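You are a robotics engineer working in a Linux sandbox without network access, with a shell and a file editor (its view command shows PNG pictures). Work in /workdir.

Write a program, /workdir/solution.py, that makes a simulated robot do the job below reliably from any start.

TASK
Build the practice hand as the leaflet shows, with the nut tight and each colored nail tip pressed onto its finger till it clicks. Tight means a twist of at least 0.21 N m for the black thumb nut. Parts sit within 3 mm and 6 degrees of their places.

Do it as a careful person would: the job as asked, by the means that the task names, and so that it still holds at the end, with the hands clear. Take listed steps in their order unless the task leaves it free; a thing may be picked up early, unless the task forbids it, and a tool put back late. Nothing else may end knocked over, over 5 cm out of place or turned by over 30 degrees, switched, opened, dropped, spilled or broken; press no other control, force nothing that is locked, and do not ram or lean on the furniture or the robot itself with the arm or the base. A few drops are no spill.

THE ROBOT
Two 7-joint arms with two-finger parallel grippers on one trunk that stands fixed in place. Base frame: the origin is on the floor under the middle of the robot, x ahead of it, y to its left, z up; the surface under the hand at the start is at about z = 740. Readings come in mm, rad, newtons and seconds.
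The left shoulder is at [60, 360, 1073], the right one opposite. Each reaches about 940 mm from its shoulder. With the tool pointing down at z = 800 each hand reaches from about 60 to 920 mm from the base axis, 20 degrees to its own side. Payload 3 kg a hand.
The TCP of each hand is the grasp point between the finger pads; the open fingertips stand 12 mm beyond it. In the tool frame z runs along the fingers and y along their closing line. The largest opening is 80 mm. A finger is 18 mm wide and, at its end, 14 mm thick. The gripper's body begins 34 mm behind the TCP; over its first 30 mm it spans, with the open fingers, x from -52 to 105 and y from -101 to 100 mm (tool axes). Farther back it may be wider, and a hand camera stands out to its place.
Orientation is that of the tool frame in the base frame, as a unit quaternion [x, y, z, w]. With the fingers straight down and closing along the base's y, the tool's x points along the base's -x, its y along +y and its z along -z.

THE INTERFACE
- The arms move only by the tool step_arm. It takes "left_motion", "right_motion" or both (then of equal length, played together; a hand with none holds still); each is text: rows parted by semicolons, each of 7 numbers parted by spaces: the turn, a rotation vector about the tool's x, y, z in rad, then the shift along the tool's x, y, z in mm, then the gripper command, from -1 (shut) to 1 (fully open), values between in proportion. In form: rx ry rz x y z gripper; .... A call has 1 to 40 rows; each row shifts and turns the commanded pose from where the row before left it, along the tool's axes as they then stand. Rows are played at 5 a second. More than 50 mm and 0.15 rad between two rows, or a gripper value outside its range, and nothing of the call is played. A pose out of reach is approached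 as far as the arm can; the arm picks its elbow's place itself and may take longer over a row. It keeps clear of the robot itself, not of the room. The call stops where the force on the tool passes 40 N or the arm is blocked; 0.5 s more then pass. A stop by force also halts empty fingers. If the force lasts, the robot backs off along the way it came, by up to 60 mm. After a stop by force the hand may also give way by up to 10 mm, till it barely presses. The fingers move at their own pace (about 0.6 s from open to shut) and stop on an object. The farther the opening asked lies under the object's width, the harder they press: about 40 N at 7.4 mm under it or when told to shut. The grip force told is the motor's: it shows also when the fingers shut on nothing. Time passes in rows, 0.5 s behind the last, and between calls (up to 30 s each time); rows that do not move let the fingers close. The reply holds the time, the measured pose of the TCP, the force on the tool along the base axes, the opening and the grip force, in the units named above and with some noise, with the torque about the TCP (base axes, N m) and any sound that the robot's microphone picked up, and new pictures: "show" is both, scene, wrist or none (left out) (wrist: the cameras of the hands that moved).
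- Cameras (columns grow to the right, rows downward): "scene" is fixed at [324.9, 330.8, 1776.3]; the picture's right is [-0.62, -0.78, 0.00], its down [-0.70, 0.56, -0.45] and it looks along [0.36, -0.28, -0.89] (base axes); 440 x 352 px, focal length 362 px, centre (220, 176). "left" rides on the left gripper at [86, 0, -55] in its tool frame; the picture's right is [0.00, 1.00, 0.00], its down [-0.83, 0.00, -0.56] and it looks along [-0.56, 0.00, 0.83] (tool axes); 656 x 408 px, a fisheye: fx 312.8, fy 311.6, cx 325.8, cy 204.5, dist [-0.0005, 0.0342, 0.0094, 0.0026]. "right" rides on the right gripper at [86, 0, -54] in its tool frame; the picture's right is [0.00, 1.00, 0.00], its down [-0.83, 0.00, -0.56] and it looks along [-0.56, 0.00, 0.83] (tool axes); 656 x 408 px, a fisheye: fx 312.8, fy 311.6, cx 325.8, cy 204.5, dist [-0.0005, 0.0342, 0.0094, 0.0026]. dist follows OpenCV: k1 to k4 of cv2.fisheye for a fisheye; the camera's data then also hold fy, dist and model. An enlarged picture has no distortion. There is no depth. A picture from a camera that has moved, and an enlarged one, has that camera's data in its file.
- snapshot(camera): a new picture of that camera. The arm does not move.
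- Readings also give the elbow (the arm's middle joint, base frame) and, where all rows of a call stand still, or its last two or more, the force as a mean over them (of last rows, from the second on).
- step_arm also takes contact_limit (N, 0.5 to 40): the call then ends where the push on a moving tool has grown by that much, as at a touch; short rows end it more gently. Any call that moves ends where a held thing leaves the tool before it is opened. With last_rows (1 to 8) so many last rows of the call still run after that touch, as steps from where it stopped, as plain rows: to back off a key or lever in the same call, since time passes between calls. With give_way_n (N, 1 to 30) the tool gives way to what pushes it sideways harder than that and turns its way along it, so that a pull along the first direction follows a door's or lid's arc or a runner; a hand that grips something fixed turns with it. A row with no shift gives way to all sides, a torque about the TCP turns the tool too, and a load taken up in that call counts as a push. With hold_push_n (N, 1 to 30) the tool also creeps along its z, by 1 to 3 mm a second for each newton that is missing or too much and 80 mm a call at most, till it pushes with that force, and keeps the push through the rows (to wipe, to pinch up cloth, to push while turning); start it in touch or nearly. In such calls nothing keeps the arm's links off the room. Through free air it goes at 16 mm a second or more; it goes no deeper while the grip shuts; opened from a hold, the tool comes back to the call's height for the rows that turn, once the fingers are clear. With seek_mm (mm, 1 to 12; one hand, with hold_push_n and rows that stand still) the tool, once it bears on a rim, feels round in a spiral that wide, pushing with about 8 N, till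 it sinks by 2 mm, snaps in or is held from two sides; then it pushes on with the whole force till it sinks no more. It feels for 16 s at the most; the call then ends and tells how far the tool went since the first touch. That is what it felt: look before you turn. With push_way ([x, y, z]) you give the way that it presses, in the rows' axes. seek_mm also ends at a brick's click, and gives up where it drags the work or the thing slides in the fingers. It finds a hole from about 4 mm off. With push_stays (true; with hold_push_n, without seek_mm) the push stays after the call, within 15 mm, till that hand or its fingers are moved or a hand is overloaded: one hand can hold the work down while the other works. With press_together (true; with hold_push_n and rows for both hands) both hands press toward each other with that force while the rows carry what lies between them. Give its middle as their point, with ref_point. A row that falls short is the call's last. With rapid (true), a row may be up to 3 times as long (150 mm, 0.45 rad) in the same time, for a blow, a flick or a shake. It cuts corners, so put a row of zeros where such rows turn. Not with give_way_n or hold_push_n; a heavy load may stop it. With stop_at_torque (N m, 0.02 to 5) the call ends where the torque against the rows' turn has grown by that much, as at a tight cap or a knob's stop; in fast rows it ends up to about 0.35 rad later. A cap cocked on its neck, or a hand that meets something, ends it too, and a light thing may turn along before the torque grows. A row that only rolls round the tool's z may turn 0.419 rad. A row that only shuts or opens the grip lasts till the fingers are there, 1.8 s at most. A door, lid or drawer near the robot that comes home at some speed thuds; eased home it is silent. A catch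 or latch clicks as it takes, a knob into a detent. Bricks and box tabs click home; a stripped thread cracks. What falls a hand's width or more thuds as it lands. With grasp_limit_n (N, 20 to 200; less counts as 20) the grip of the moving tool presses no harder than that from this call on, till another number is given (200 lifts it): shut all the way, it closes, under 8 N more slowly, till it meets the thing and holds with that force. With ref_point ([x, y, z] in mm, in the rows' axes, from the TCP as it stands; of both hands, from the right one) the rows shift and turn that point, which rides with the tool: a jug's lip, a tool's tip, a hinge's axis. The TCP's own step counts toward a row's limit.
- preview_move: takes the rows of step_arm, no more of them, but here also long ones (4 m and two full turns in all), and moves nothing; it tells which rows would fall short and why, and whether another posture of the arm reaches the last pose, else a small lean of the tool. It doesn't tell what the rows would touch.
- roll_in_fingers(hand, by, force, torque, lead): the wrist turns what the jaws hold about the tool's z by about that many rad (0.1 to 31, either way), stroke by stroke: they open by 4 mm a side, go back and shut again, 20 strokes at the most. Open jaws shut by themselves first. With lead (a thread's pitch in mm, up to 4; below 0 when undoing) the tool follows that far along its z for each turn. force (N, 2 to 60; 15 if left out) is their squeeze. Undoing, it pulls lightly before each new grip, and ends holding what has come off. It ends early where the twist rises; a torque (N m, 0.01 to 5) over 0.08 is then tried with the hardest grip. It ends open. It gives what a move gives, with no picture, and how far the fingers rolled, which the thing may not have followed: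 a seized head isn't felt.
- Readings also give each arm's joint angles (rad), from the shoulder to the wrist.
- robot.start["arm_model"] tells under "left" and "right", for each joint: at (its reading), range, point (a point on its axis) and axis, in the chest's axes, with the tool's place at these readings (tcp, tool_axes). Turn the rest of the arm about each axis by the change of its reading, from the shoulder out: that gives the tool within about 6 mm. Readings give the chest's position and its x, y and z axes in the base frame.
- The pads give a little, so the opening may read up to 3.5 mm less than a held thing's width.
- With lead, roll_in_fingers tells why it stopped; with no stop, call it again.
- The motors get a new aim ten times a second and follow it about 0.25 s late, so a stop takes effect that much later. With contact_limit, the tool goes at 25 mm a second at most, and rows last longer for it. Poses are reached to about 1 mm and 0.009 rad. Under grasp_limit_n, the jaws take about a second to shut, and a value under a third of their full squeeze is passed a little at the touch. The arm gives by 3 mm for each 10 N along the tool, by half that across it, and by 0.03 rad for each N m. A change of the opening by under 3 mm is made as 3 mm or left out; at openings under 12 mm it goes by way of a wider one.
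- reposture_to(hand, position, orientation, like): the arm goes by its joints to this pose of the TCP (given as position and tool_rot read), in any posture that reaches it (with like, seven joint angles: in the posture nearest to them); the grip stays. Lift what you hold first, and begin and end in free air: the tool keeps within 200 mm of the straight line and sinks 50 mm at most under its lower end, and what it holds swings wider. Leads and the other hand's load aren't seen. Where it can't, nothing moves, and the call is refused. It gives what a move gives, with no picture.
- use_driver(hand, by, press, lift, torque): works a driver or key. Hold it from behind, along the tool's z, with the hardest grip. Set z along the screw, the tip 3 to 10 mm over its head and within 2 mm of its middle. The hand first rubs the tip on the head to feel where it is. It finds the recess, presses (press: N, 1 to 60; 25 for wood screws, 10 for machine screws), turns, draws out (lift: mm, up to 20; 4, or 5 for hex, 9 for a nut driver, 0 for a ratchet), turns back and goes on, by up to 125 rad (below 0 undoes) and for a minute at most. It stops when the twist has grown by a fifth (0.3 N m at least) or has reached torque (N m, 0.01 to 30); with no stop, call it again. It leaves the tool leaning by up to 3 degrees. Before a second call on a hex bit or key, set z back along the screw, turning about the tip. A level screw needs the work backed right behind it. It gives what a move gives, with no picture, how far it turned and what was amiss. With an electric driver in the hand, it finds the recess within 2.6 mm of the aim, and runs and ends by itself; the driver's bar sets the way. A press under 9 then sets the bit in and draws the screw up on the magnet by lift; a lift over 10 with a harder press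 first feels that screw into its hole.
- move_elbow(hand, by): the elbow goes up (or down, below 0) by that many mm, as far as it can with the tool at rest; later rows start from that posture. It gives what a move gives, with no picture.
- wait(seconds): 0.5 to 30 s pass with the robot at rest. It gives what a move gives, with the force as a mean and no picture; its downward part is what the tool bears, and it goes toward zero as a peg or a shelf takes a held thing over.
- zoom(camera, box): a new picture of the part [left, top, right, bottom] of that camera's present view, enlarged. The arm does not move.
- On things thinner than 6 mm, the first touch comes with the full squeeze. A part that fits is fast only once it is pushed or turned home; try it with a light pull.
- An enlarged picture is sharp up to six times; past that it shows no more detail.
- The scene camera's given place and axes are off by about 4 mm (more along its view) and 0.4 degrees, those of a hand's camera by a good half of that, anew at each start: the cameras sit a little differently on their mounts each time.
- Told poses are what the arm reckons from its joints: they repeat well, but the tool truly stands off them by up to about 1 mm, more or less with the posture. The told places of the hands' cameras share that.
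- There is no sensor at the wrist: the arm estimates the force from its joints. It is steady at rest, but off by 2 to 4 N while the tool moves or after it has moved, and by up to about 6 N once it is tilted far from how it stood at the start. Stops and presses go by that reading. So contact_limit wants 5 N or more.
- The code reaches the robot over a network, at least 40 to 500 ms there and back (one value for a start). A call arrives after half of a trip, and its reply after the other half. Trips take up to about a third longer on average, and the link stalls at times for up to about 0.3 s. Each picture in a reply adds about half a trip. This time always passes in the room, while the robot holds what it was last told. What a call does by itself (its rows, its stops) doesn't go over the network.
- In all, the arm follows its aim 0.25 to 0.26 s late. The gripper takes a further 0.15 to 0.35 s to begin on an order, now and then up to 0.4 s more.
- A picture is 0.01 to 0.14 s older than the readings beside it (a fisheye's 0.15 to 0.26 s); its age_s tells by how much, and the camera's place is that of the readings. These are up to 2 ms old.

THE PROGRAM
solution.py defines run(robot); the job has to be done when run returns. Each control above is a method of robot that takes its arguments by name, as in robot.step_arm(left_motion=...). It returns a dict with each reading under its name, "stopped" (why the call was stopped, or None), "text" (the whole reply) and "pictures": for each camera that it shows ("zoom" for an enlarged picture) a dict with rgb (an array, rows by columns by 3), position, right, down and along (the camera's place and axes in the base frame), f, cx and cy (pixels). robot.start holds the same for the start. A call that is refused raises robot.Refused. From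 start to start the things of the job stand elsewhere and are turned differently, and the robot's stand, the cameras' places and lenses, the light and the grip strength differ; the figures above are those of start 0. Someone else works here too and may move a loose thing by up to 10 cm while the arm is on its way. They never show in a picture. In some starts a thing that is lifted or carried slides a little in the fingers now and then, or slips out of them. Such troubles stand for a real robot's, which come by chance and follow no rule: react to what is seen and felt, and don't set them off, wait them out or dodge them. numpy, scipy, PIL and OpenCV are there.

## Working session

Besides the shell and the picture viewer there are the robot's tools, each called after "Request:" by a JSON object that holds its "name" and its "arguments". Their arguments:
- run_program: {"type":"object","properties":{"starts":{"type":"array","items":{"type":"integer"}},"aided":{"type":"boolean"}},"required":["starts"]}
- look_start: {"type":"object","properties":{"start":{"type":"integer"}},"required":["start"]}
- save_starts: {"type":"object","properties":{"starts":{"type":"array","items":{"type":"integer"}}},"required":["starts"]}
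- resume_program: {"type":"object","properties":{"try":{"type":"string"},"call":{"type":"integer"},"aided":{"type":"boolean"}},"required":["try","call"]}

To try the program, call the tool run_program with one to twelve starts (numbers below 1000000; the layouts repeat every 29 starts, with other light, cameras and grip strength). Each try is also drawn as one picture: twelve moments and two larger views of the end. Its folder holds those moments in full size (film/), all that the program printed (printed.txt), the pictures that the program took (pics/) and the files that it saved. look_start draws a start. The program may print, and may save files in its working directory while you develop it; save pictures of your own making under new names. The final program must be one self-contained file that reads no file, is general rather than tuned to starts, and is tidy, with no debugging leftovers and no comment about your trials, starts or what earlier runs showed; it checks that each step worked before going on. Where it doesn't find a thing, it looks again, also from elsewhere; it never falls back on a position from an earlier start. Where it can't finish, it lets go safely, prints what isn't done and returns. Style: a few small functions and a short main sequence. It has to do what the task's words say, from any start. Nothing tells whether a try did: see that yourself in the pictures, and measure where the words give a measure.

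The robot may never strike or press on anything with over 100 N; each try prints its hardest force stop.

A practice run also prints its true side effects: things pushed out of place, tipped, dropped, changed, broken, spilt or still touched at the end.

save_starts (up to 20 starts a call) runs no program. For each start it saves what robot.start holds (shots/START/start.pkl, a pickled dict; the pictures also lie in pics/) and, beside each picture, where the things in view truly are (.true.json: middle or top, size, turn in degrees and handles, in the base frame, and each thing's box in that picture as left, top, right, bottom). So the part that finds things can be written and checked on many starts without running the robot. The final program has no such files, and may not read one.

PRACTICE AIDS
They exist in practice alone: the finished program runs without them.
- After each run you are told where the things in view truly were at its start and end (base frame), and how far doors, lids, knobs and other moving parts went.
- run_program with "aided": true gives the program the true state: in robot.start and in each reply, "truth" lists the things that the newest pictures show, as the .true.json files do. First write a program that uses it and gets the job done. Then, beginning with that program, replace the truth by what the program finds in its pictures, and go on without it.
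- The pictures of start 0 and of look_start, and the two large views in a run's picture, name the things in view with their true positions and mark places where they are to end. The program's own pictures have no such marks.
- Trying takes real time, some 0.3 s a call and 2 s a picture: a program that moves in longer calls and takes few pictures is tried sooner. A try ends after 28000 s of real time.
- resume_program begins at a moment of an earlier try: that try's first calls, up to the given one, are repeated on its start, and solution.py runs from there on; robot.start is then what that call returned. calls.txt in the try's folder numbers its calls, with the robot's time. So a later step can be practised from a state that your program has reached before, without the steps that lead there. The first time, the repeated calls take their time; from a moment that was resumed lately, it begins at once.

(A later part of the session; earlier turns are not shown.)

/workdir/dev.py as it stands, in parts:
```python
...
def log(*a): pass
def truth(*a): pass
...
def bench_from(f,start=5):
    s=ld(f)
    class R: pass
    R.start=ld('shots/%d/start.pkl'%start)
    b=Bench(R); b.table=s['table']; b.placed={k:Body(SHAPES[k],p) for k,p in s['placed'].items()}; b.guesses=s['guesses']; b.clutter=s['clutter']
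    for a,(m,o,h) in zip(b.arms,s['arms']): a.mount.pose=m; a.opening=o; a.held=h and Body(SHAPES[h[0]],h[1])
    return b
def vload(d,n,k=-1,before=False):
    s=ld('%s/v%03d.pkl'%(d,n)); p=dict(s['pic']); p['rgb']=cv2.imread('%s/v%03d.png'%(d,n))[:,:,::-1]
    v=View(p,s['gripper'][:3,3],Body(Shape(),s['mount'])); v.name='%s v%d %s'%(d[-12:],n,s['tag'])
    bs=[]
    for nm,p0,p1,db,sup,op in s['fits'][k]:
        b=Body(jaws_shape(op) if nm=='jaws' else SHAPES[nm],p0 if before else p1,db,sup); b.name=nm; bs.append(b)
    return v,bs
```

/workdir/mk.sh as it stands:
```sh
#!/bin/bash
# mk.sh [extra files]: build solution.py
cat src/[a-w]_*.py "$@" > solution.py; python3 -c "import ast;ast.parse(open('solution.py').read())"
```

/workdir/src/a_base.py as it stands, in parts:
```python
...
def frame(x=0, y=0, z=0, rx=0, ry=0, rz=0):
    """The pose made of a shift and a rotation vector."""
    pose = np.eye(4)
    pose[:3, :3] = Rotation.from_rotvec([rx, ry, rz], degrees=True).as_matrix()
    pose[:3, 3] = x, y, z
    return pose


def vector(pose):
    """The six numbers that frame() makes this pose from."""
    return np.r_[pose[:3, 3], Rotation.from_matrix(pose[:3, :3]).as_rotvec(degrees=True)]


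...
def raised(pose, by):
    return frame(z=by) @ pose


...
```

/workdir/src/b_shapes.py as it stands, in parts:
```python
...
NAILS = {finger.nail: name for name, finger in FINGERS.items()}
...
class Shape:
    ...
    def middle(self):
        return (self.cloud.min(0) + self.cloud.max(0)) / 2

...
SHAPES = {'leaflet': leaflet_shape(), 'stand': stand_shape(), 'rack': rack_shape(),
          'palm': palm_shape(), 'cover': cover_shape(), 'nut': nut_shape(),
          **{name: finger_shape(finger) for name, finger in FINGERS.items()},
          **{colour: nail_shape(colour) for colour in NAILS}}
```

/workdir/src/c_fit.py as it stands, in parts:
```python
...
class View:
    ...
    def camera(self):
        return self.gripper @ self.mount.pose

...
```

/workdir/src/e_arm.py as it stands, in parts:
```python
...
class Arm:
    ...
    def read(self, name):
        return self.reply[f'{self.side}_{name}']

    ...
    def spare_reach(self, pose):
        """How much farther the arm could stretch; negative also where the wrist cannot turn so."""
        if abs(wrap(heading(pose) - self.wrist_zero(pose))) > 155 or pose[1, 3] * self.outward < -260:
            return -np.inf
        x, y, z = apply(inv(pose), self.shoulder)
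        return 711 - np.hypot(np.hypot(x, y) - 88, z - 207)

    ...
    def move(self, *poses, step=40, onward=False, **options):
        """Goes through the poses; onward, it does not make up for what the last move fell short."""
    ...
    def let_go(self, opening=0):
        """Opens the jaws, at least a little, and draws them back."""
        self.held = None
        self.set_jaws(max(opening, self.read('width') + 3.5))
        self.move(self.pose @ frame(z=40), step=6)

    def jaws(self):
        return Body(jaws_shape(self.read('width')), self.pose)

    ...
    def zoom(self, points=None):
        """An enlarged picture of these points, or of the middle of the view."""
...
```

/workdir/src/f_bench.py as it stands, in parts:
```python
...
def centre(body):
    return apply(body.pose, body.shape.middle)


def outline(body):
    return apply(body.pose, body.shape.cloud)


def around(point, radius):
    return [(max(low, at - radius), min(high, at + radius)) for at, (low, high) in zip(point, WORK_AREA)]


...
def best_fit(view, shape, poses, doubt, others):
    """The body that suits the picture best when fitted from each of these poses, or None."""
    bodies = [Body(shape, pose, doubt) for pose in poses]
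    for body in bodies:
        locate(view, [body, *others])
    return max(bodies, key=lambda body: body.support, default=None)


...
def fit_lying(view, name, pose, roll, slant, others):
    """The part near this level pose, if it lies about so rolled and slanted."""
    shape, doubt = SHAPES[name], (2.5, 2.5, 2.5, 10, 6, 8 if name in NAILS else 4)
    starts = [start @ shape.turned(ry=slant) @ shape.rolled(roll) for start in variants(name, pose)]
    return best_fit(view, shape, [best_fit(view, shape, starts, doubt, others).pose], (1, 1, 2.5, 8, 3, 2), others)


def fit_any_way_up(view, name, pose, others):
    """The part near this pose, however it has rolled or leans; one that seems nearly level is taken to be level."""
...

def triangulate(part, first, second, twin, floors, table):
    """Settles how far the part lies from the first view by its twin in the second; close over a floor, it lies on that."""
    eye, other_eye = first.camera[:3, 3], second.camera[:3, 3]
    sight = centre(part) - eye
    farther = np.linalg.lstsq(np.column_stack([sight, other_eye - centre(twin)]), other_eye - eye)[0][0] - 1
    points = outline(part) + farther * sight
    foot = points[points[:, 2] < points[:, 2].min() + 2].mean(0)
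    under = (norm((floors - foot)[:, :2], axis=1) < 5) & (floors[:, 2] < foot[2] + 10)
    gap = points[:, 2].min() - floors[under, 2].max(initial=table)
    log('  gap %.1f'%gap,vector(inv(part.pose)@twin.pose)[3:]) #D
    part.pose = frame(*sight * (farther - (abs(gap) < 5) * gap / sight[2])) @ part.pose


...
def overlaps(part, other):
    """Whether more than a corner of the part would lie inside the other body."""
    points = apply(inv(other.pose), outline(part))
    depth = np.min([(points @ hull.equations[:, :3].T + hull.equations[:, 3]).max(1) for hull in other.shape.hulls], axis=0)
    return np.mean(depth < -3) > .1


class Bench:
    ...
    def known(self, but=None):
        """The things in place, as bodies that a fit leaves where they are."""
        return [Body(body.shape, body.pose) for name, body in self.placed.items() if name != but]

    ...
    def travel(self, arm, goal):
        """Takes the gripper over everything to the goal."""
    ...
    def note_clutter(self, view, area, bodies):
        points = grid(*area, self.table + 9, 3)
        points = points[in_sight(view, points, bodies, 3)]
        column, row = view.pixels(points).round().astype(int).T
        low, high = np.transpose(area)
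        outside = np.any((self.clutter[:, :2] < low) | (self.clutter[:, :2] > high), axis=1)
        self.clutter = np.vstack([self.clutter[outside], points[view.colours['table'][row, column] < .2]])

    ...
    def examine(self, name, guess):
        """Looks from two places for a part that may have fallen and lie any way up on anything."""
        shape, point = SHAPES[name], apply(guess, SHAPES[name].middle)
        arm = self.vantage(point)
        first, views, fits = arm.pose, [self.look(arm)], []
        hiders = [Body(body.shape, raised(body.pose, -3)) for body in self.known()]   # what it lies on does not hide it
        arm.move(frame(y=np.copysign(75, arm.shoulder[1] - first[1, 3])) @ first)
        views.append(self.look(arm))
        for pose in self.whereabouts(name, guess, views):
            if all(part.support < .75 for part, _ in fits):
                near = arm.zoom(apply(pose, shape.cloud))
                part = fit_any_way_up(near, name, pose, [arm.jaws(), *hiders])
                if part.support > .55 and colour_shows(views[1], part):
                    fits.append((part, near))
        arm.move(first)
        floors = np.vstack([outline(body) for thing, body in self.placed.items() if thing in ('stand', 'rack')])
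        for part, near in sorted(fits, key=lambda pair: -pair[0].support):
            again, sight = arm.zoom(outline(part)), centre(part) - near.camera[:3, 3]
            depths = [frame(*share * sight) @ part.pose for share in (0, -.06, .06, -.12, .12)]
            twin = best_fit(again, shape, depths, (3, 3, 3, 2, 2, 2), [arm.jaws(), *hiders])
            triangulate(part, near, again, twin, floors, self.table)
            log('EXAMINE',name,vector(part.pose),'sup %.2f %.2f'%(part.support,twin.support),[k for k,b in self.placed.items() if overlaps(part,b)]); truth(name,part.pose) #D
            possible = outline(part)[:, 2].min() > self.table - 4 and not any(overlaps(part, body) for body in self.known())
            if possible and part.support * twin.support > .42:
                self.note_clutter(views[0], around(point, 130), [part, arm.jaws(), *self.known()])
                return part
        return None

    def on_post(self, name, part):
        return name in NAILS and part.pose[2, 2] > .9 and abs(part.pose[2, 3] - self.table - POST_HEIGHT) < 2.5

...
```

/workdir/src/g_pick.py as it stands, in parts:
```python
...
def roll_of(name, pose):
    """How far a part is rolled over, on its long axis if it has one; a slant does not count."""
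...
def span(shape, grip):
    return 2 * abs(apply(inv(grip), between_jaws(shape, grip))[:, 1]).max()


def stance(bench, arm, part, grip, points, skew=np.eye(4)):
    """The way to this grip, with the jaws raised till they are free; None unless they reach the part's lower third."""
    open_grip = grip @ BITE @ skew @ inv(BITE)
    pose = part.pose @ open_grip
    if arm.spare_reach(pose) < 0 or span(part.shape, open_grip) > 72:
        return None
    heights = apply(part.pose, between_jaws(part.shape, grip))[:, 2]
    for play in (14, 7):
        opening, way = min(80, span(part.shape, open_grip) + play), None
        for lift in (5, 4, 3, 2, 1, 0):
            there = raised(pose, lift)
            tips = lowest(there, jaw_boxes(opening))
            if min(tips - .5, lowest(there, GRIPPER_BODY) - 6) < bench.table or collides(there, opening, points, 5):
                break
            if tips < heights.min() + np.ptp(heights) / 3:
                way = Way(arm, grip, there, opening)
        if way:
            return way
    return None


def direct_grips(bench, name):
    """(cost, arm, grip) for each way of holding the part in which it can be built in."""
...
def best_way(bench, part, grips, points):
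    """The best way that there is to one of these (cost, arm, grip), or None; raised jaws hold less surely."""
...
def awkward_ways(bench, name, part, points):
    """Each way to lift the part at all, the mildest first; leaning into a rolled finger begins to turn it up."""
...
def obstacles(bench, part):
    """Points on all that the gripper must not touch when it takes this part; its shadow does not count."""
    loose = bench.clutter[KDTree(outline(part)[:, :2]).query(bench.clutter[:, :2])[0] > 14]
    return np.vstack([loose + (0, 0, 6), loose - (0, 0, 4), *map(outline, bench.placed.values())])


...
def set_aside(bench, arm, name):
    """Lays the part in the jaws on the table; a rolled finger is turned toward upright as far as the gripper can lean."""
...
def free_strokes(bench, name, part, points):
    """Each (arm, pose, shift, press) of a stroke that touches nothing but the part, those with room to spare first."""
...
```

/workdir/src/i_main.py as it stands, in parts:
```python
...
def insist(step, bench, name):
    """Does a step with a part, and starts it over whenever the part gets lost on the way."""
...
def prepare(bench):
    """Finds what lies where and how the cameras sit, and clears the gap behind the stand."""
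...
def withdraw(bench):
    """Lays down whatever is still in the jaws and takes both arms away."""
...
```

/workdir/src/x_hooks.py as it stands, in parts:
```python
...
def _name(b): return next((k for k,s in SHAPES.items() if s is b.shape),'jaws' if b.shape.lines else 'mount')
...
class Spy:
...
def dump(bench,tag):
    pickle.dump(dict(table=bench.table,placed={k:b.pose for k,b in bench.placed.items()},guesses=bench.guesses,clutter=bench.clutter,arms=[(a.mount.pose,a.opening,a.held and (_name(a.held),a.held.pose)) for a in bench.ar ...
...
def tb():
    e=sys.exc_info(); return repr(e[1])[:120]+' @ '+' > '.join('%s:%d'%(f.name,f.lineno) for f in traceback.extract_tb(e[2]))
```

View /workdir/v/m.png

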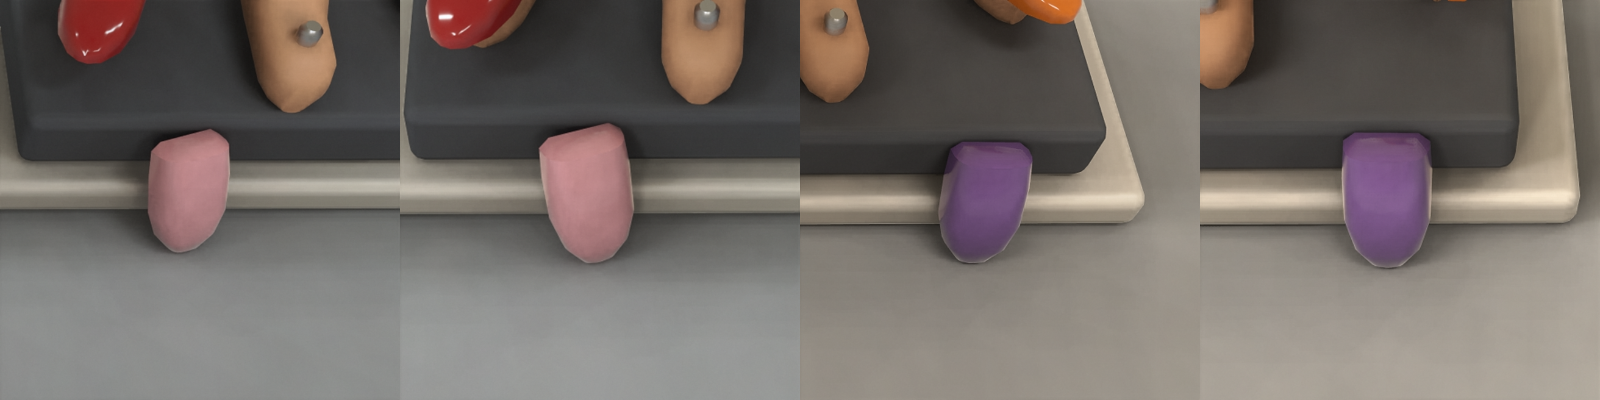

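```bash
cd /workdir && cat > t43.py <<'EOF'
from dev import *
cases=[('043_start126','purple','pink',135,[503,-3,754]),('043_start126','purple','pink',137,[503,-3,754]),('043_start129','orange','purple',111,[554,11,754]),('043_start129','orange','purple',113,[554,11,754]),
('042_start117','purple','pink',151,[608,-58,764]),('042_start117','purple','pink',153,[608,-58,764])]
def go(c):
    d,st,name,n,true=c; out=[]
    b=bench_from('runs/%s/state_%s.pkl'%(d,st)); shape=SHAPES[name]
    near,bs=vload('runs/'+d,n,0,True); again,bs2=vload('runs/'+d,n+1,0,True)
    # level start pose: the first variant
    pose=bs[0].pose; hid=bs[1:]; hid2=bs2[1:]
    floors=np.vstack([outline(body) for thing, body in b.placed.items() if thing in ('stand','rack')])
    for slant in (65,-65,115,-115):
        t=time.time()
        part=fit_lying(near,name,pose,0,slant,hid)
        sight=centre(part)-near.camera[:3,3]
        depths=[frame(*share*sight)@part.pose for share in (0,-.06,.06,-.12,.12)]
        twin=best_fit(again,shape,depths,(3,3,3,2,2,2),hid2)
        triangulate(part,near,again,twin,floors,b.table)
        possible=outline(part)[:,2].min()>b.table-4 and not any(overlaps(part,body) for body in b.known())
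        out.append('%s %d slant %d sup %.2f %.2f poss %s err %s tilt %.0f low %.1f roll %s %.1fs'%(d,n,slant,part.support,twin.support,possible,centre(part)-true,np.degrees(np.arccos(part.pose[2,2])),outline(part)[:,2].min(),roll_of(name,part.pose),time.time()-t))
    return '\n'.join(out)
if __name__=='__main__':
    from multiprocessing import Pool
    for r in Pool(4).imap(go,cases): print(r,flush=True)
EOF
nproc; time python3 t43.py
```

```text
2
043_start126 135 slant 65 sup 0.83 0.57 poss False err [  6.     1.14 -20.2 ] tilt 48 low 720.5 roll 0 6.2s
043_start126 135 slant -65 sup 0.99 1.00 poss True err [-2.7   2.26  0.83] tilt 63 low 740.7 roll 0 7.8s
043_start126 135 slant 115 sup 0.71 0.74 poss True err [2.12 1.85 2.23] tilt 96 low 742.0 roll 180 6.5s
043_start126 135 slant -115 sup 0.86 0.74 poss True err [ 1.83  2.11 -1.49] tilt 114 low 740.7 roll 180 8.6s
043_start126 137 slant 65 sup 0.76 0.73 poss True err [-1.   -0.41  1.7 ] tilt 71 low 740.7 roll 0 6.7s
043_start126 137 slant -65 sup 1.00 0.99 poss True err [-1.66 -1.03  0.89] tilt 64 low 740.7 roll 0 7.7s
043_start126 137 slant 115 sup 0.87 0.73 poss True err [2.65 0.9  6.44] tilt 101 low 746.2 roll 180 7.0s
043_start126 137 slant -115 sup 0.80 0.75 poss True err [ 2.51  0.76 -1.24] tilt 112 low 740.7 roll 180 9.6s
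043_start129 111 slant 65 sup 0.79 0.62 poss False err [ 5.59 -2.21 -5.41] tilt 85 low 733.8 roll 0 5.4s
043_start129 111 slant -65 sup 0.93 0.92 poss True err [-1.43  2.93  0.64] tilt 68 low 740.5 roll 0 6.2s
043_start129 111 slant 115 sup 0.94 0.75 poss False err [ 8.74 -6.07 -8.72] tilt 95 low 730.8 roll 180 7.0s
043_start129 111 slant -115 sup 0.86 0.82 poss True err [ 4.67 -0.5  -4.17] tilt 111 low 737.6 roll 180 7.6s
043_start129 113 slant 65 sup 0.73 0.74 poss True err [4.17 0.88 1.32] tilt 72 low 740.0 roll 0 6.3s
043_start129 113 slant -65 sup 0.98 1.00 poss True err [-1.07  1.7   0.69] tilt 64 low 740.5 roll 0 7.7s
043_start129 113 slant 115 sup 0.50 0.85 poss True err [-5.09 17.17 33.1 ] tilt 115 low 773.8 roll 180 7.1s
043_start129 113 slant -115 sup 0.84 0.88 poss False err [ 5.16 -1.75 -6.13] tilt 112 low 735.9 roll 180 8.9s
042_start117 151 slant 65 sup 0.73 0.74 poss False err [ 7.06  1.62 -5.33] tilt 81 low 743.5 roll 0 5.2s
042_start117 151 slant -65 sup 0.99 1.00 poss True err [-2.7   0.63  0.75] tilt 72 low 750.4 roll 0 4.2s
042_start117 151 slant 115 sup 0.79 0.71 poss False err [ 9.51  4.17 -1.26] tilt 123 low 750.4 roll 180 4.1s
042_start117 151 slant -115 sup 0.72 0.83 poss False err [ 3.86  3.14 -1.75] tilt 101 low 749.1 roll 180 3.9s
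042_start117 153 slant 65 sup 0.72 0.64 poss True err [ 2.01  1.33 -0.21] tilt 77 low 748.8 roll 0 5.7s
042_start117 153 slant -65 sup 0.99 1.00 poss True err [-1.71  0.64  0.75] tilt 73 low 750.4 roll 0 4.4s
042_start117 153 slant 115 sup 0.82 0.77 poss False err [2.06 0.67 7.43] tilt 114 low 758.2 roll 180 4.7s
042_start117 153 slant -115 sup 0.75 0.78 poss True err [ 3.03  1.76 -0.85] tilt 105 low 750.4 roll 180 3.0s
real	0m47.754s
user	1m31.183s
sys	0m2.593s
```

```bash
cd /workdir && cp -r src old/src043 && python3 - <<'EOF'
p='/workdir/src/f_bench.py'
s=open(p).read()
a='''def triangulate(part, first, second, twin, floors, table):'''
b='''def readings(name, part, view, others):
    """The part as it was fitted, and then a nail tip also as standing on end, which looks much the same."""
    pose = frame(*centre(part) - part.shape.middle)
    yield part
    if name in NAILS:
        fits = [fit_lying(view, name, pose, 0, slant, others) for slant in (65, -65, 115, -115)]
        yield max(fits, key=lambda part: part.support)


def triangulate(part, first, second, twin, floors, table):'''
assert a in s; s=s.replace(a,b)
i=s.index("        floors = np.vstack([outline(body) for thing, body in self.placed.items() if thing in ('stand', 'rack')])")
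j=s.index("    def on_post(self, name, part):")
s=s[:i]+'''        for seen, near in sorted(fits, key=lambda pair: -pair[0].support):
            again = arm.zoom(outline(seen))
            for part in readings(name, seen, near, hiders):
                if self.bears_out(part, near, again, [arm.jaws(), *hiders]):
                    self.note_clutter(views[0], around(point, 130), [part, arm.jaws(), *self.known()])
                    return part
        return None

    def bears_out(self, part, first, second, others):
        """Places the part by a second view, and tells whether that agrees and the part can lie there."""
        sight = centre(part) - first.camera[:3, 3]
        depths = [frame(*share * sight) @ part.pose for share in (0, -.06, .06, -.12, .12)]
        twin = best_fit(second, part.shape, depths, (3, 3, 3, 2, 2, 2), others)
        floors = np.vstack([outline(body) for name, body in self.placed.items() if name in ('stand', 'rack')])
        triangulate(part, first, second, twin, floors, self.table)
        log('EXAMINE',_name(part),vector(part.pose),'sup %.2f %.2f'%(part.support,twin.support),[k for k,b in self.placed.items() if overlaps(part,b)]); truth(_name(part),part.pose) #D
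        possible = outline(part)[:, 2].min() > self.table - 4 and not any(overlaps(part, body) for body in self.known())
        return possible and part.support * twin.support > .42

'''+s[j:]
open(p,'w').write(s)
EOF
cat > t44.py <<'EOF'
from dev import *
import dev
dev._name=lambda b:''
cases=[('043_start126','purple','pink',135,[503,-3,754]),('043_start126','purple','pink',137,[503,-3,754]),('043_start129','orange','purple',111,[554,11,754]),('043_start129','orange','purple',113,[554,11,754]),
('042_start117','purple','pink',151,[608,-58,764]),('042_start117','purple','pink',153,[608,-58,764])]
def go(c):
    d,st,name,n,true=c; out=[]
    b=bench_from('runs/%s/state_%s.pkl'%(d,st)); shape=SHAPES[name]
    near,bs=vload('runs/'+d,n,0,True); again,bs2=vload('runs/'+d,n+1,0,True)
    hid=bs[1:]; hid2=bs2[1:]
    seen=fit_any_way_up(near,name,bs[0].pose,hid)
    for k,part in enumerate(readings(name,seen,near,hid[1:])):
        ok=b.bears_out(part,near,again,hid2)
        out.append('%s %d reading %d ok %s sup %.2f err %s tilt %.0f'%(d,n,k,ok,part.support,centre(part)-true,np.degrees(np.arccos(part.pose[2,2]))))
        if ok: break
    if ok:
        t=time.time(); pts=obstacles(b,part)
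        way=best_way(b,part,direct_grips(b,name),pts)
        out.append('   direct %s'%(way and (way.arm.side,vector(way.pose),way.opening),))
        w=next(awkward_ways(b,name,part,pts),None)
        out.append('   awkward %s'%(w and (w.arm.side,vector(w.pose),w.opening),))
        s=next(free_strokes(b,name,part,pts),None); out.append('   stroke %s %.0fs'%(s and (s[0].side,vector(s[1]),s[2][:2,3],s[3]),time.time()-t))
    return '\n'.join(out)
if __name__=='__main__':
    from multiprocessing import Pool
    for r in Pool(2).imap(go,cases): print(r,flush=True)
EOF
time python3 t44.py
```

```text
043_start126 135 reading 0 ok False sup 0.98 err [ 6.32 -0.88 -8.01] tilt 21
043_start126 135 reading 1 ok True sup 0.99 err [-2.74  2.25  0.85] tilt 63
   direct None
   awkward None
   stroke ('left', array([493.26,  -0.75, 777.17,   0.  ,   0.  ,   0.  ]), array([-34.64,  20.  ]), 2) 2s
043_start126 137 reading 0 ok False sup 0.92 err [ 3.72  2.49 -3.92] tilt 14
043_start126 137 reading 1 ok True sup 1.00 err [-1.66 -1.04  0.89] tilt 64
   direct None
   awkward None
   stroke ('left', array([494.34,  -4.04, 777.22,   0.  ,   0.  ,   0.  ]), array([-34.64,  20.  ]), 2) 1s
043_start129 111 reading 0 ok False sup 0.89 err [  8.49  -3.53 -10.57] tilt 0
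043_start129 111 reading 1 ok True sup 0.99 err [-1.33  1.52  0.66] tilt 64
   direct None
   awkward None
   stroke ('left', array([545.67,  12.52, 776.99,   0.  ,   0.  ,   0.  ]), array([-40.,   0.]), 2) 1s
043_start129 113 reading 0 ok False sup 1.00 err [  6.95  -3.87 -10.36] tilt 26
043_start129 113 reading 1 ok True sup 0.99 err [-1.09  1.69  0.7 ] tilt 65
   direct None
   awkward None
   stroke ('left', array([545.91,  12.69, 777.03,   0.  ,   0.  ,   0.  ]), array([-40.,   0.]), 2) 1s
042_start117 151 reading 0 ok False sup 0.96 err [ 6.97  4.32 -6.98] tilt 0
042_start117 151 reading 1 ok True sup 0.99 err [-2.7   0.62  0.75] tilt 73
   direct None
   awkward ('left', array([ 598.65,  -57.69,  776.  ,   89.79,    2.16, -153.67]), np.float64(29.700000000000003))
   stroke ('left', array([598.3 , -57.38, 789.84,   0.  ,   0.  ,   0.  ]), array([-40.,   0.]), 2) 1s
042_start117 153 reading 0 ok False sup 0.96 err [ 6.15  4.27 -6.18] tilt 16
042_start117 153 reading 1 ok True sup 0.99 err [-1.72  0.65  0.75] tilt 73
   direct None
   awkward ('left', array([ 599.64,  -57.69,  777.  ,   89.77,    2.4 , -153.73]), np.float64(29.700000000000003))
   stroke ('left', array([599.28, -57.35, 789.84,   0.  ,   0.  ,   0.  ]), array([-40.,   0.]), 2) 1s
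real	1m9.936s
user	2m14.437s
sys	0m3.332s
```

```bash
cd /workdir && python3 - <<'EOF'
p='/workdir/src/g_pick.py'
s=open(p).read()
a='''    if arm.spare_reach(pose) < 0 or span(part.shape, open_grip) > 72:'''
b='''    if arm.spare_reach(pose) < 0 or pose[2, 2] < np.cos(np.radians(48)) or span(part.shape, open_grip) > 72:'''
assert a in s; open(p,'w').write(s.replace(a,b))
EOF
grep -h "TRANSFER" runs/0[34]*/log.txt | grep -v -E "grip \[[^]]* (0|-0)\. +(0|-0)\. +(0|-0|180)\. *\]" | awk '{print $3,$5,$6,$7,$8,$9,$10,$11,$12,$13,$14}' | grep -v -E "^(red|teal|orange|purple|pink)" | sort | uniq | head -70
cat > src/y_exp5.py <<'EOF'
# dev only: lets nail tips topple off the front of the rest, to practise the recovery
def run(robot):
    bench=Bench(Spy(robot))
    r=np.random.default_rng(int(robot.start['pictures']['scene']['rgb'].sum()%1000))
    try:
        prepare(bench)
        for name,y in zip(('red','purple','pink'),(45,-45,0)):
            try:
                arm=insist(pick,bench,name)
                pose=bench.placed['stand'].pose@frame(-127.7-r.uniform(1.5,4),y,4.6+1.5,rz=r.uniform(-10,10))@frame(*-SHAPES[name].middle[:2])
                goal=pose@inv(arm.held.pose)
                bench.travel(arm,raised(goal,20)); arm.move(goal,step=5)
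                log('INJECT',name,vector(pose))
                arm.let_go(arm.read('width')+8)
                bench.guesses[name].insert(0,pose); bench.upset.add(name)
                arm=insist(pick,bench,name)
                log('RECOVERED',name); print('recovered',name)
                set_aside(bench,arm,name); dump(bench,name)
            except (Failed,Lost):
                log('EXC',tb()); print('FAILED',name,tb())
                withdraw(bench)
    except Exception: log('CRASH',tb()); raise
    finally: withdraw(bench)
EOF
sed -n 60,175p src/e_arm.py
```

```text
cover roll 0 grip [ 31.19 0. 12.76 0. -15. 0.
cover roll 0 grip [ 42.54 0. 12.85 0. -12. 0.
cover roll 0 grip [32.63 0. 12.99 0. -3. 0. ]
cover roll 0 grip [32.63 0.68 12.95 -6. -3. 0.16] there
index roll 13 grip [-28. 0.05 14. -0.59 0. 0. ]
index roll 59 grip [-28. 3.78 12.35 -47.26 0. 0. ]
index roll 90 grip [-28. 5.04 9.89 -78.32 0. 0. ]
little roll -125 grip [-24. -4.75 6.86 112.73 0. 0. ]
little roll -180 grip [-24. -1.07 3.81 168. 0. 0. ]
little roll -60 grip [-24. -3.83 12.3 47.99 0. 0. ]
little roll -90 grip [-45.9 -5.04 9.91 78.07 0. 0. ]
little roll 41 grip [-24. 2.53 13.34 -29.37 0. 0. ]
little roll 97 grip [-45.9 5.15 8.74 -91.19 -0. -0. ]
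middle roll -59 grip [-70.37 -3.74 12.38 46.69 -2.83 -1.22] there
middle roll 0 grip [-13.9 0.53 13.89 14.07 9.37 178.73] there
middle roll 0 grip [-15. 0.54 13.97 -6. 0. 0. ]
middle roll 0 grip [-29.27 0. 13.96 0. 6. 0. ]
middle roll 0 grip [-70. -1.07 13.89 12. 0. 0. ]
middle roll 126 grip [ -15. 4.69 6.72 -114.47 -0. -0.
middle roll 58 grip [-70. 3.69 12.45 -45.71 0. 0. ]
middle roll 58 grip [-70.37 3.7 12.41 -46.09 -2.84 1.21] there
middle roll 58 grip [-70.73 3.65 12.43 -45.56 -5.68 2.39] there
middle roll 90 grip [-70. 5.04 9.91 -78.15 0. 0. ]
nut roll 0 grip [ -0.31 1.78 14.76 -10.47 -12.48 -79.51]
nut roll 0 grip [ -1.37 -0.5 14.85 2.09 -11.88 19.93]
nut roll 0 grip [ -1.7 -0.62 14.76 2.62 -14.85 19.89]
nut roll 0 grip [ -1.81 0. 14.76 0. -15. 0.
nut roll 0 grip [ -2.03 0.74 14.66 -3.14 -17.82 -19.83]
nut roll 0 grip [ -2.68 -1.6 14.26 33.6 6.09 -135.69]
nut roll 0 grip [ 0. 0. 15. 0. 0. 140.]
nut roll 0 grip [ 0. 0. 15. 0. 0. 40.]
nut roll 0 grip [ 0. 0. 15. 0. 0. 80.]
nut roll 0 grip [ 0.18 -1.05 14.92 6.77 -8.1 119.81]
nut roll 0 grip [ 0.31 1.78 14.76 -13.08 -10.98 -99.36]
nut roll 0 grip [ 2.03 -0.74 14.66 25.06 -4.42 158.22]
nut roll 0 grip [-0.69 -0.25 14.96 1.05 -5.94 19.98] there
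palm roll 0 grip [ 31.54 0. 16.85 0. -12. 0.
palm roll 0 grip [31.9 0. 16.91 0. -9. 0. ]
palm roll 0 grip [33. 0.89 16.95 -6. 0. 0. ]
ring roll -51 grip [-64. -3.63 12.51 44.77 0. 0. ]
ring roll 0 grip [-14.27 -0. 13.96 9.42 -0. 179.75] there
ring roll 0 grip [-15. -1.07 13.89 0. -18.82 179.01] there
ring roll 0 grip [-64. -0.54 13.97 6. 0. 0. ]
ring roll 0 grip [-64. 0.54 13.97 -6. 0. 0. ]
ring roll 57 grip [-64. 3.66 12.48 -45.25 0. 0. ]
ring roll 58 grip [-64. 3.68 12.45 -45.59 0. 0. ]
ring roll 58 grip [-64. 3.69 12.45 -45.72 0. 0. ]
ring roll 58 grip [-64. 3.71 12.42 -46.06 0. 0. ]
ring roll 87 grip [-15. 4.98 10.16 -75.29 0. 0. ]
ring roll 90 grip [-64. 5.04 9.93 -77.92 0. 0. ]
thumb roll -133 grip [-30. -4.4 6.17 121.4 0. 0. ]
thumb roll -150 grip [-43.9 -3.42 5. 138.43 0. 0. ]
thumb roll -56 grip [-30. -3.57 12.56 43.95 0. 0. ]
thumb roll -56 grip [-30. -3.58 12.56 43.99 0. 0. ]
thumb roll -58 grip [-30. -3.71 12.42 46.14 0. 0. ]
thumb roll -90 grip [-30. -5.04 9.91 78.14 0. 0. ]
thumb roll -91 grip [-30. -5.06 9.8 79.41 0. 0. ]
thumb roll 0 grip [ -14.27 -0.53 13.93 -9.39 9.39 -179.19]
thumb roll 0 grip [-15. -1.07 13.89 0. -18.82 179.01] there
thumb roll 0 grip [-17.51 0. 13.54 -32.8 0. 176.99] there
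thumb roll 0 grip [-28.9 0. 13.91 0. 9. 0. ]
thumb roll 0 grip [-30. -1.07 13.89 0. -18.82 179.01] there
thumb roll 0 grip [-43.17 0.53 13.93 -5.99 5.99 -0.31] there
thumb roll 0 grip [-45. 0. 13.91 0. -9. 0. ]
thumb roll 108 grip [-43.17 5.08 8.3 -96.07 4.52 -5.03] there
thumb roll 134 grip [ -15. 4.38 6.15 -121.67 -0. -0.
thumb roll 180 grip [ -30. 1.07 3.81 -168. -0. -0.
thumb roll 41 grip [-30. 2.47 13.37 -28.6 0. 0. ]
thumb roll 41 grip [-30. 2.5 13.35 -29.03 0. 0. ]
thumb roll 82 grip [-30. 4.84 10.6 -70.16 0. 0. ]
    def stop(self, pose):
        """The pose as place, tilt and heading, with the heading inside the wrist's range."""
        yaw = self.wrist_zero(pose) + wrap(heading(pose) - self.wrist_zero(pose))
        return np.r_[vector(pose @ frame(rz=-yaw))[:5], yaw]

    def path(self, start, stops, step):
        """Poses row by row from the start through these stops."""
        for a, b in zip([self.stop(start), *stops], stops):
            count = int(np.ceil(max(norm((b - a)[:3]) / step, norm((b - a)[3:]) / 7) - .01))
            for stop in np.linspace(a, b, count + 1)[1:]:
                yield frame(*stop[:5]) @ frame(rz=stop[5])

    def play(self, rows, **options):
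        """Plays rows of turns and shifts in the tool's axes; tells whether they ran to their end."""
        for first in range(0, len(rows), 40):
            text = ';'.join(' '.join(f'{value:.5f}' for value in (*row, self.opening / 40 - 1))
                            for row in rows[first:first + 40])
            self.reply = self.robot.step_arm(**{f'{self.side}_motion': text}, **options)
            self.heard += self.reply.get('heard') or ''
            if self.reply['stopped']:
                break
        if self.held and (self.read('finger_force') < 5 or self.read('width') < 5):
            pose, self.held = self.pose @ self.held.pose, None
            raise Lost('it slipped out of the jaws', pose)
        return not self.reply['stopped']

    def move(self, *poses, step=40, onward=False, **options):
        """Goes through the poses; onward, it does not make up for what the last move fell short."""
        rows, here = [], self.aim if onward and self.aim is not None else self.pose
        for pose in self.path(here, [self.stop(pose) for pose in poses], step):
            shift = vector(inv(here @ TOOL) @ pose @ TOOL)
            rows.append([*np.radians(shift[3:]), *shift[:3]])
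            here = pose
        through = self.play(rows + [[0] * 6], **options)
        self.aim = here if through else None
        return through

    def straighten(self):
        """Brings the elbow back over the shoulder if it has wandered round."""
        if abs(self.read('joint angles')[2]) > .6:
            log('ELBOW',self.side,self.read('elbow'),self.read('joint angles')) #D
            with suppress(self.robot.Refused):
                self.reply = self.robot.reposture_to(hand=self.side, position=self.read('position'), orientation=self.read('tool_rot'),
                                                     like=self.robot.start[f'{self.side}_joint angles'])
            log('  now',self.read('elbow'),self.read('joint angles'),self.read('position'),self.reply['stopped']) #D

    def set_jaws(self, opening):
        self.opening = min(opening, 80)
        self.play([[0] * 6])

    def let_go(self, opening=0):
        """Opens the jaws, at least a little, and draws them back."""
        self.held = None
        self.set_jaws(max(opening, self.read('width') + 3.5))
        self.move(self.pose @ frame(z=40), step=6)

    def jaws(self):
        return Body(jaws_shape(self.read('width')), self.pose)

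    def snapshot(self):
        return View(self.robot.snapshot(camera=self.side)['pictures'][self.side], self.read('position'), self.mount)

    def zoom(self, points=None):
        """An enlarged picture of these points, or of the middle of the view."""
        low, high = np.array([124., 0]), np.array([532., 408])
        if points is not None:
            pixels = project(self.robot.start['pictures'][self.side], apply(inv(self.pose @ self.mount.pose), points))
            pixels = pixels.clip((60, 0), (596, 408))
            middle, half = (pixels.min(0) + pixels.max(0)) / 2, np.clip(np.ptp(pixels, axis=0).max() / 2 + 15, 50, 204)
            low, high = (middle - half).clip(0), np.minimum(middle + half, (656, 408))
        reply = self.robot.zoom(camera=self.side, box=[*map(float, low), *map(float, high)])
        return View(reply['pictures']['zoom'], self.read('position'), self.mount)
```

```bash
cd /workdir && ./mk.sh src/x_hooks.py src/y_exp5.py
```

```text
(no output)
```

Request:
{"name": "run_program", "arguments": {"starts": [126,129,117,124], "aided": true}}

```text
start 126: the program ran to its end; ended at 789 s after 357 calls; force stops 0; side effects: none; picture: runs/044_start126/film.png
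truly, at the start (base frame, mm): practice hand palm middle [498.0, 152.0, 749.0], turned -96.0 degrees; practice hand cover middle [632.0, 358.0, 746.0], turned 167.0 degrees; practice thumb middle [661.0, -223.0, 749.0], turned 146.0 degrees; practice index finger middle [446.0, -338.0, 749.0], turned -103.0 degrees; practice middle finger middle [587.0, -279.0, 749.0], turned -21.0 degrees; practice ring finger middle [535.0, -172.0, 749.0], turned -107.0 degrees; practice little finger middle [773.0, -237.0, 749.0], turned -98.0 degrees; black thumb nut middle [679.0, 141.0, 748.0], turned 73.0 degrees; teal nail tip middle [802.0, 104.0, 762.0], turned -90.0 degrees; red nail tip middle [801.0, 239.0, 762.0], turned -90.0 degrees; pink nail tip middle [801.0, 149.0, 762.0], turned -90.0 degrees; purple nail tip middle [802.0, 59.0, 762.0], turned -90.0 degrees; orange nail tip middle [801.0, 194.0, 762.0], turned -90.0 degrees; nail tip holder middle [803.0, 149.0, 751.0], turned -90.0 degrees
truly, at the end (base frame, mm): practice hand palm middle [498.0, 152.0, 749.0], turned -96.0 degrees; practice hand cover middle [632.0, 358.0, 746.0], turned 167.0 degrees; practice thumb middle [661.0, -223.0, 749.0], turned 146.0 degrees; practice index finger middle [446.0, -338.0, 749.0], turned -103.0 degrees; practice middle finger middle [587.0, -279.0, 749.0], turned -21.0 degrees; practice ring finger middle [535.0, -172.0, 749.0], turned -107.0 degrees; practice little finger middle [773.0, -237.0, 749.0], turned -98.0 degrees; black thumb nut middle [679.0, 141.0, 748.0], turned 73.0 degrees; teal nail tip middle [802.0, 105.0, 762.0], turned -90.0 degrees; red nail tip middle [440.0, -15.0, 744.0], turned 90.0 degrees; pink nail tip middle [498.0, -44.0,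 749.0], turned -91.0 degrees; purple nail tip middle [442.0, -102.0, 744.0], turned -90.0 degrees; orange nail tip middle [801.0, 195.0, 762.0], turned -90.0 degrees
recovered red
recovered purple
FAILED pink Failed('there is no way to take it') @ run:1658 > insist:1531 > pick:1354

start 129: the program ran to its end; ended at 492 s after 225 calls; force stops 0; side effects: none; picture: runs/044_start129/film.png
truly, at the start (base frame, mm): practice hand palm middle [585.0, 270.0, 749.0], turned -177.0 degrees; practice hand cover middle [714.0, 516.0, 746.0], turned -12.0 degrees; practice thumb middle [623.0, -233.0, 749.0], turned -6.0 degrees; practice index finger middle [725.0, -136.0, 749.0], turned -157.0 degrees; practice middle finger middle [742.0, -237.0, 749.0], turned -89.0 degrees; practice ring finger middle [640.0, -127.0, 749.0], turned -156.0 degrees; practice little finger middle [722.0, -331.0, 749.0], turned 164.0 degrees; black thumb nut middle [495.0, 319.0, 748.0], turned -57.0 degrees; teal nail tip middle [839.0, 272.0, 762.0], turned -104.0 degrees; red nail tip middle [873.0, 402.0, 762.0], turned -104.0 degrees; pink nail tip middle [850.0, 315.0, 762.0], turned -104.0 degrees; purple nail tip middle [828.0, 228.0, 762.0], turned -104.0 degrees; orange nail tip middle [862.0, 359.0, 762.0], turned -104.0 degrees; leaflet middle [922.0, -41.0, 873.0], turned -93.0 degrees
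truly, at the end (base frame, mm): practice hand palm middle [585.0, 270.0, 749.0], turned -177.0 degrees; practice hand cover middle [714.0, 516.0, 746.0], turned -12.0 degrees; practice thumb middle [623.0, -233.0, 749.0], turned -6.0 degrees; practice index finger middle [725.0, -136.0, 749.0], turned -157.0 degrees; practice middle finger middle [742.0, -237.0, 749.0], turned -89.0 degrees; practice ring finger middle [640.0, -127.0, 749.0], turned -156.0 degrees; practice little finger middle [722.0, -331.0, 749.0], turned 164.0 degrees; black thumb nut middle [495.0, 319.0, 748.0], turned -57.0 degrees; teal nail tip middle [839.0, 272.0, 762.0], turned -105.0 degrees; red nail tip middle [468.0, -14.0, 744.0], turned 90.0 degrees; pink nail tip middle [467.0, -73.0, 744.0], turned 91.0 degrees; purple nail tip middle [468.0, 44.0, 744.0], turned 91.0 degrees; orange nail tip middle [862.0, 359.0, 762.0], turned -105.0 degrees
recovered red
recovered purple
recovered pink

start 117: the program ran to its end; ended at 528 s after 241 calls; force stops 0; side effects: none; picture: runs/044_start117/film.png
truly, at the start (base frame, mm): practice hand palm middle [551.0, 94.0, 749.0], turned 6.0 degrees; practice hand cover middle [666.0, 377.0, 746.0], turned -15.0 degrees; practice thumb middle [856.0, -60.0, 749.0], turned -10.0 degrees; practice index finger middle [593.0, -258.0, 749.0], turned -13.0 degrees; practice middle finger middle [860.0, -430.0, 749.0], turned 63.0 degrees; practice ring finger middle [847.0, -167.0, 749.0], turned 172.0 degrees; practice little finger middle [467.0, -301.0, 749.0], turned 138.0 degrees; black thumb nut middle [644.0, 122.0, 748.0], turned -122.0 degrees; teal nail tip middle [823.0, 156.0, 762.0], turned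 -101.0 degrees; red nail tip middle [849.0, 289.0, 762.0], turned -101.0 degrees; pink nail tip middle [832.0, 200.0, 762.0], turned -101.0 degrees; purple nail tip middle [815.0, 112.0, 762.0], turned -101.0 degrees; orange nail tip middle [840.0, 245.0, 762.0], turned -101.0 degrees; nail tip holder middle [833.0, 200.0, 751.0], turned -101.0 degrees
truly, at the end (base frame, mm): practice hand palm middle [551.0, 94.0, 749.0], turned 6.0 degrees; practice hand cover middle [666.0, 377.0, 746.0], turned -15.0 degrees; practice thumb middle [700.0, -276.0, 749.0], turned -91.0 degrees; practice index finger middle [593.0, -258.0, 749.0], turned -13.0 degrees; practice middle finger middle [860.0, -430.0, 749.0], turned 63.0 degrees; practice ring finger middle [705.0, -359.0, 749.0], turned 124.0 degrees; practice little finger middle [467.0, -301.0, 749.0], turned 138.0 degrees; black thumb nut middle [644.0, 122.0, 748.0], turned -122.0 degrees; teal nail tip middle [823.0, 157.0, 762.0], turned -101.0 degrees; red nail tip middle [468.0, 14.0, 744.0], turned 90.0 degrees; pink nail tip middle [525.0, -14.0, 744.0], turned 90.0 degrees; purple nail tip middle [528.0, -131.0, 744.0], turned -89.0 degrees; orange nail tip middle [840.0, 245.0, 762.0], turned -101.0 degrees
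recovered red
recovered purple
recovered pink

start 124: the program ran to its end; ended at 555 s after 267 calls; force stops 0; side effects: none; picture: runs/044_start124/film.png
truly, at the start (base frame, mm): practice hand palm middle [501.0, 100.0, 749.0], turned -15.0 degrees; practice hand cover middle [642.0, 333.0, 746.0], turned 34.0 degrees; practice thumb middle [604.0, -487.0, 749.0], turned -157.0 degrees; practice index finger middle [794.0, -281.0, 749.0], turned 126.0 degrees; practice middle finger middle [706.0, -224.0, 749.0], turned 1.0 degrees; practice ring finger middle [512.0, -308.0, 749.0], turned -137.0 degrees; practice little finger middle [661.0, -360.0, 749.0], turned 6.0 degrees; black thumb nut middle [746.0, 375.0, 748.0], turned 61.0 degrees; teal nail tip middle [794.0, 154.0, 762.0], turned -84.0 degrees; red nail tip middle [780.0, 288.0, 762.0], turned -84.0 degrees; pink nail tip middle [789.0, 198.0, 762.0], turned -84.0 degrees; purple nail tip middle [799.0, 109.0, 762.0], turned -84.0 degrees; orange nail tip middle [784.0, 243.0, 762.0], turned -84.0 degrees
truly, at the end (base frame, mm): practice hand palm middle [501.0, 100.0, 749.0], turned -15.0 degrees; practice hand cover middle [642.0, 333.0, 746.0], turned 34.0 degrees; practice thumb middle [604.0, -487.0, 749.0], turned -157.0 degrees; practice index finger middle [794.0, -281.0, 749.0], turned 126.0 degrees; practice middle finger middle [706.0, -224.0, 749.0], turned 1.0 degrees; practice ring finger middle [512.0, -308.0, 749.0], turned -137.0 degrees; practice little finger middle [661.0, -360.0, 749.0], turned 6.0 degrees; black thumb nut middle [746.0, 375.0, 748.0], turned 61.0 degrees; teal nail tip middle [794.0, 154.0, 762.0], turned -84.0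 degrees; red nail tip middle [468.0, -14.0, 744.0], turned 90.0 degrees; pink nail tip middle [440.0, -130.0, 744.0], turned 90.0 degrees; purple nail tip middle [468.0, -72.0, 744.0], turned 90.0 degrees; orange nail tip middle [784.0, 243.0, 762.0], turned -84.0 degrees
recovered red
recovered purple
pink: it has been moved; looking for it again
recovered pink
```

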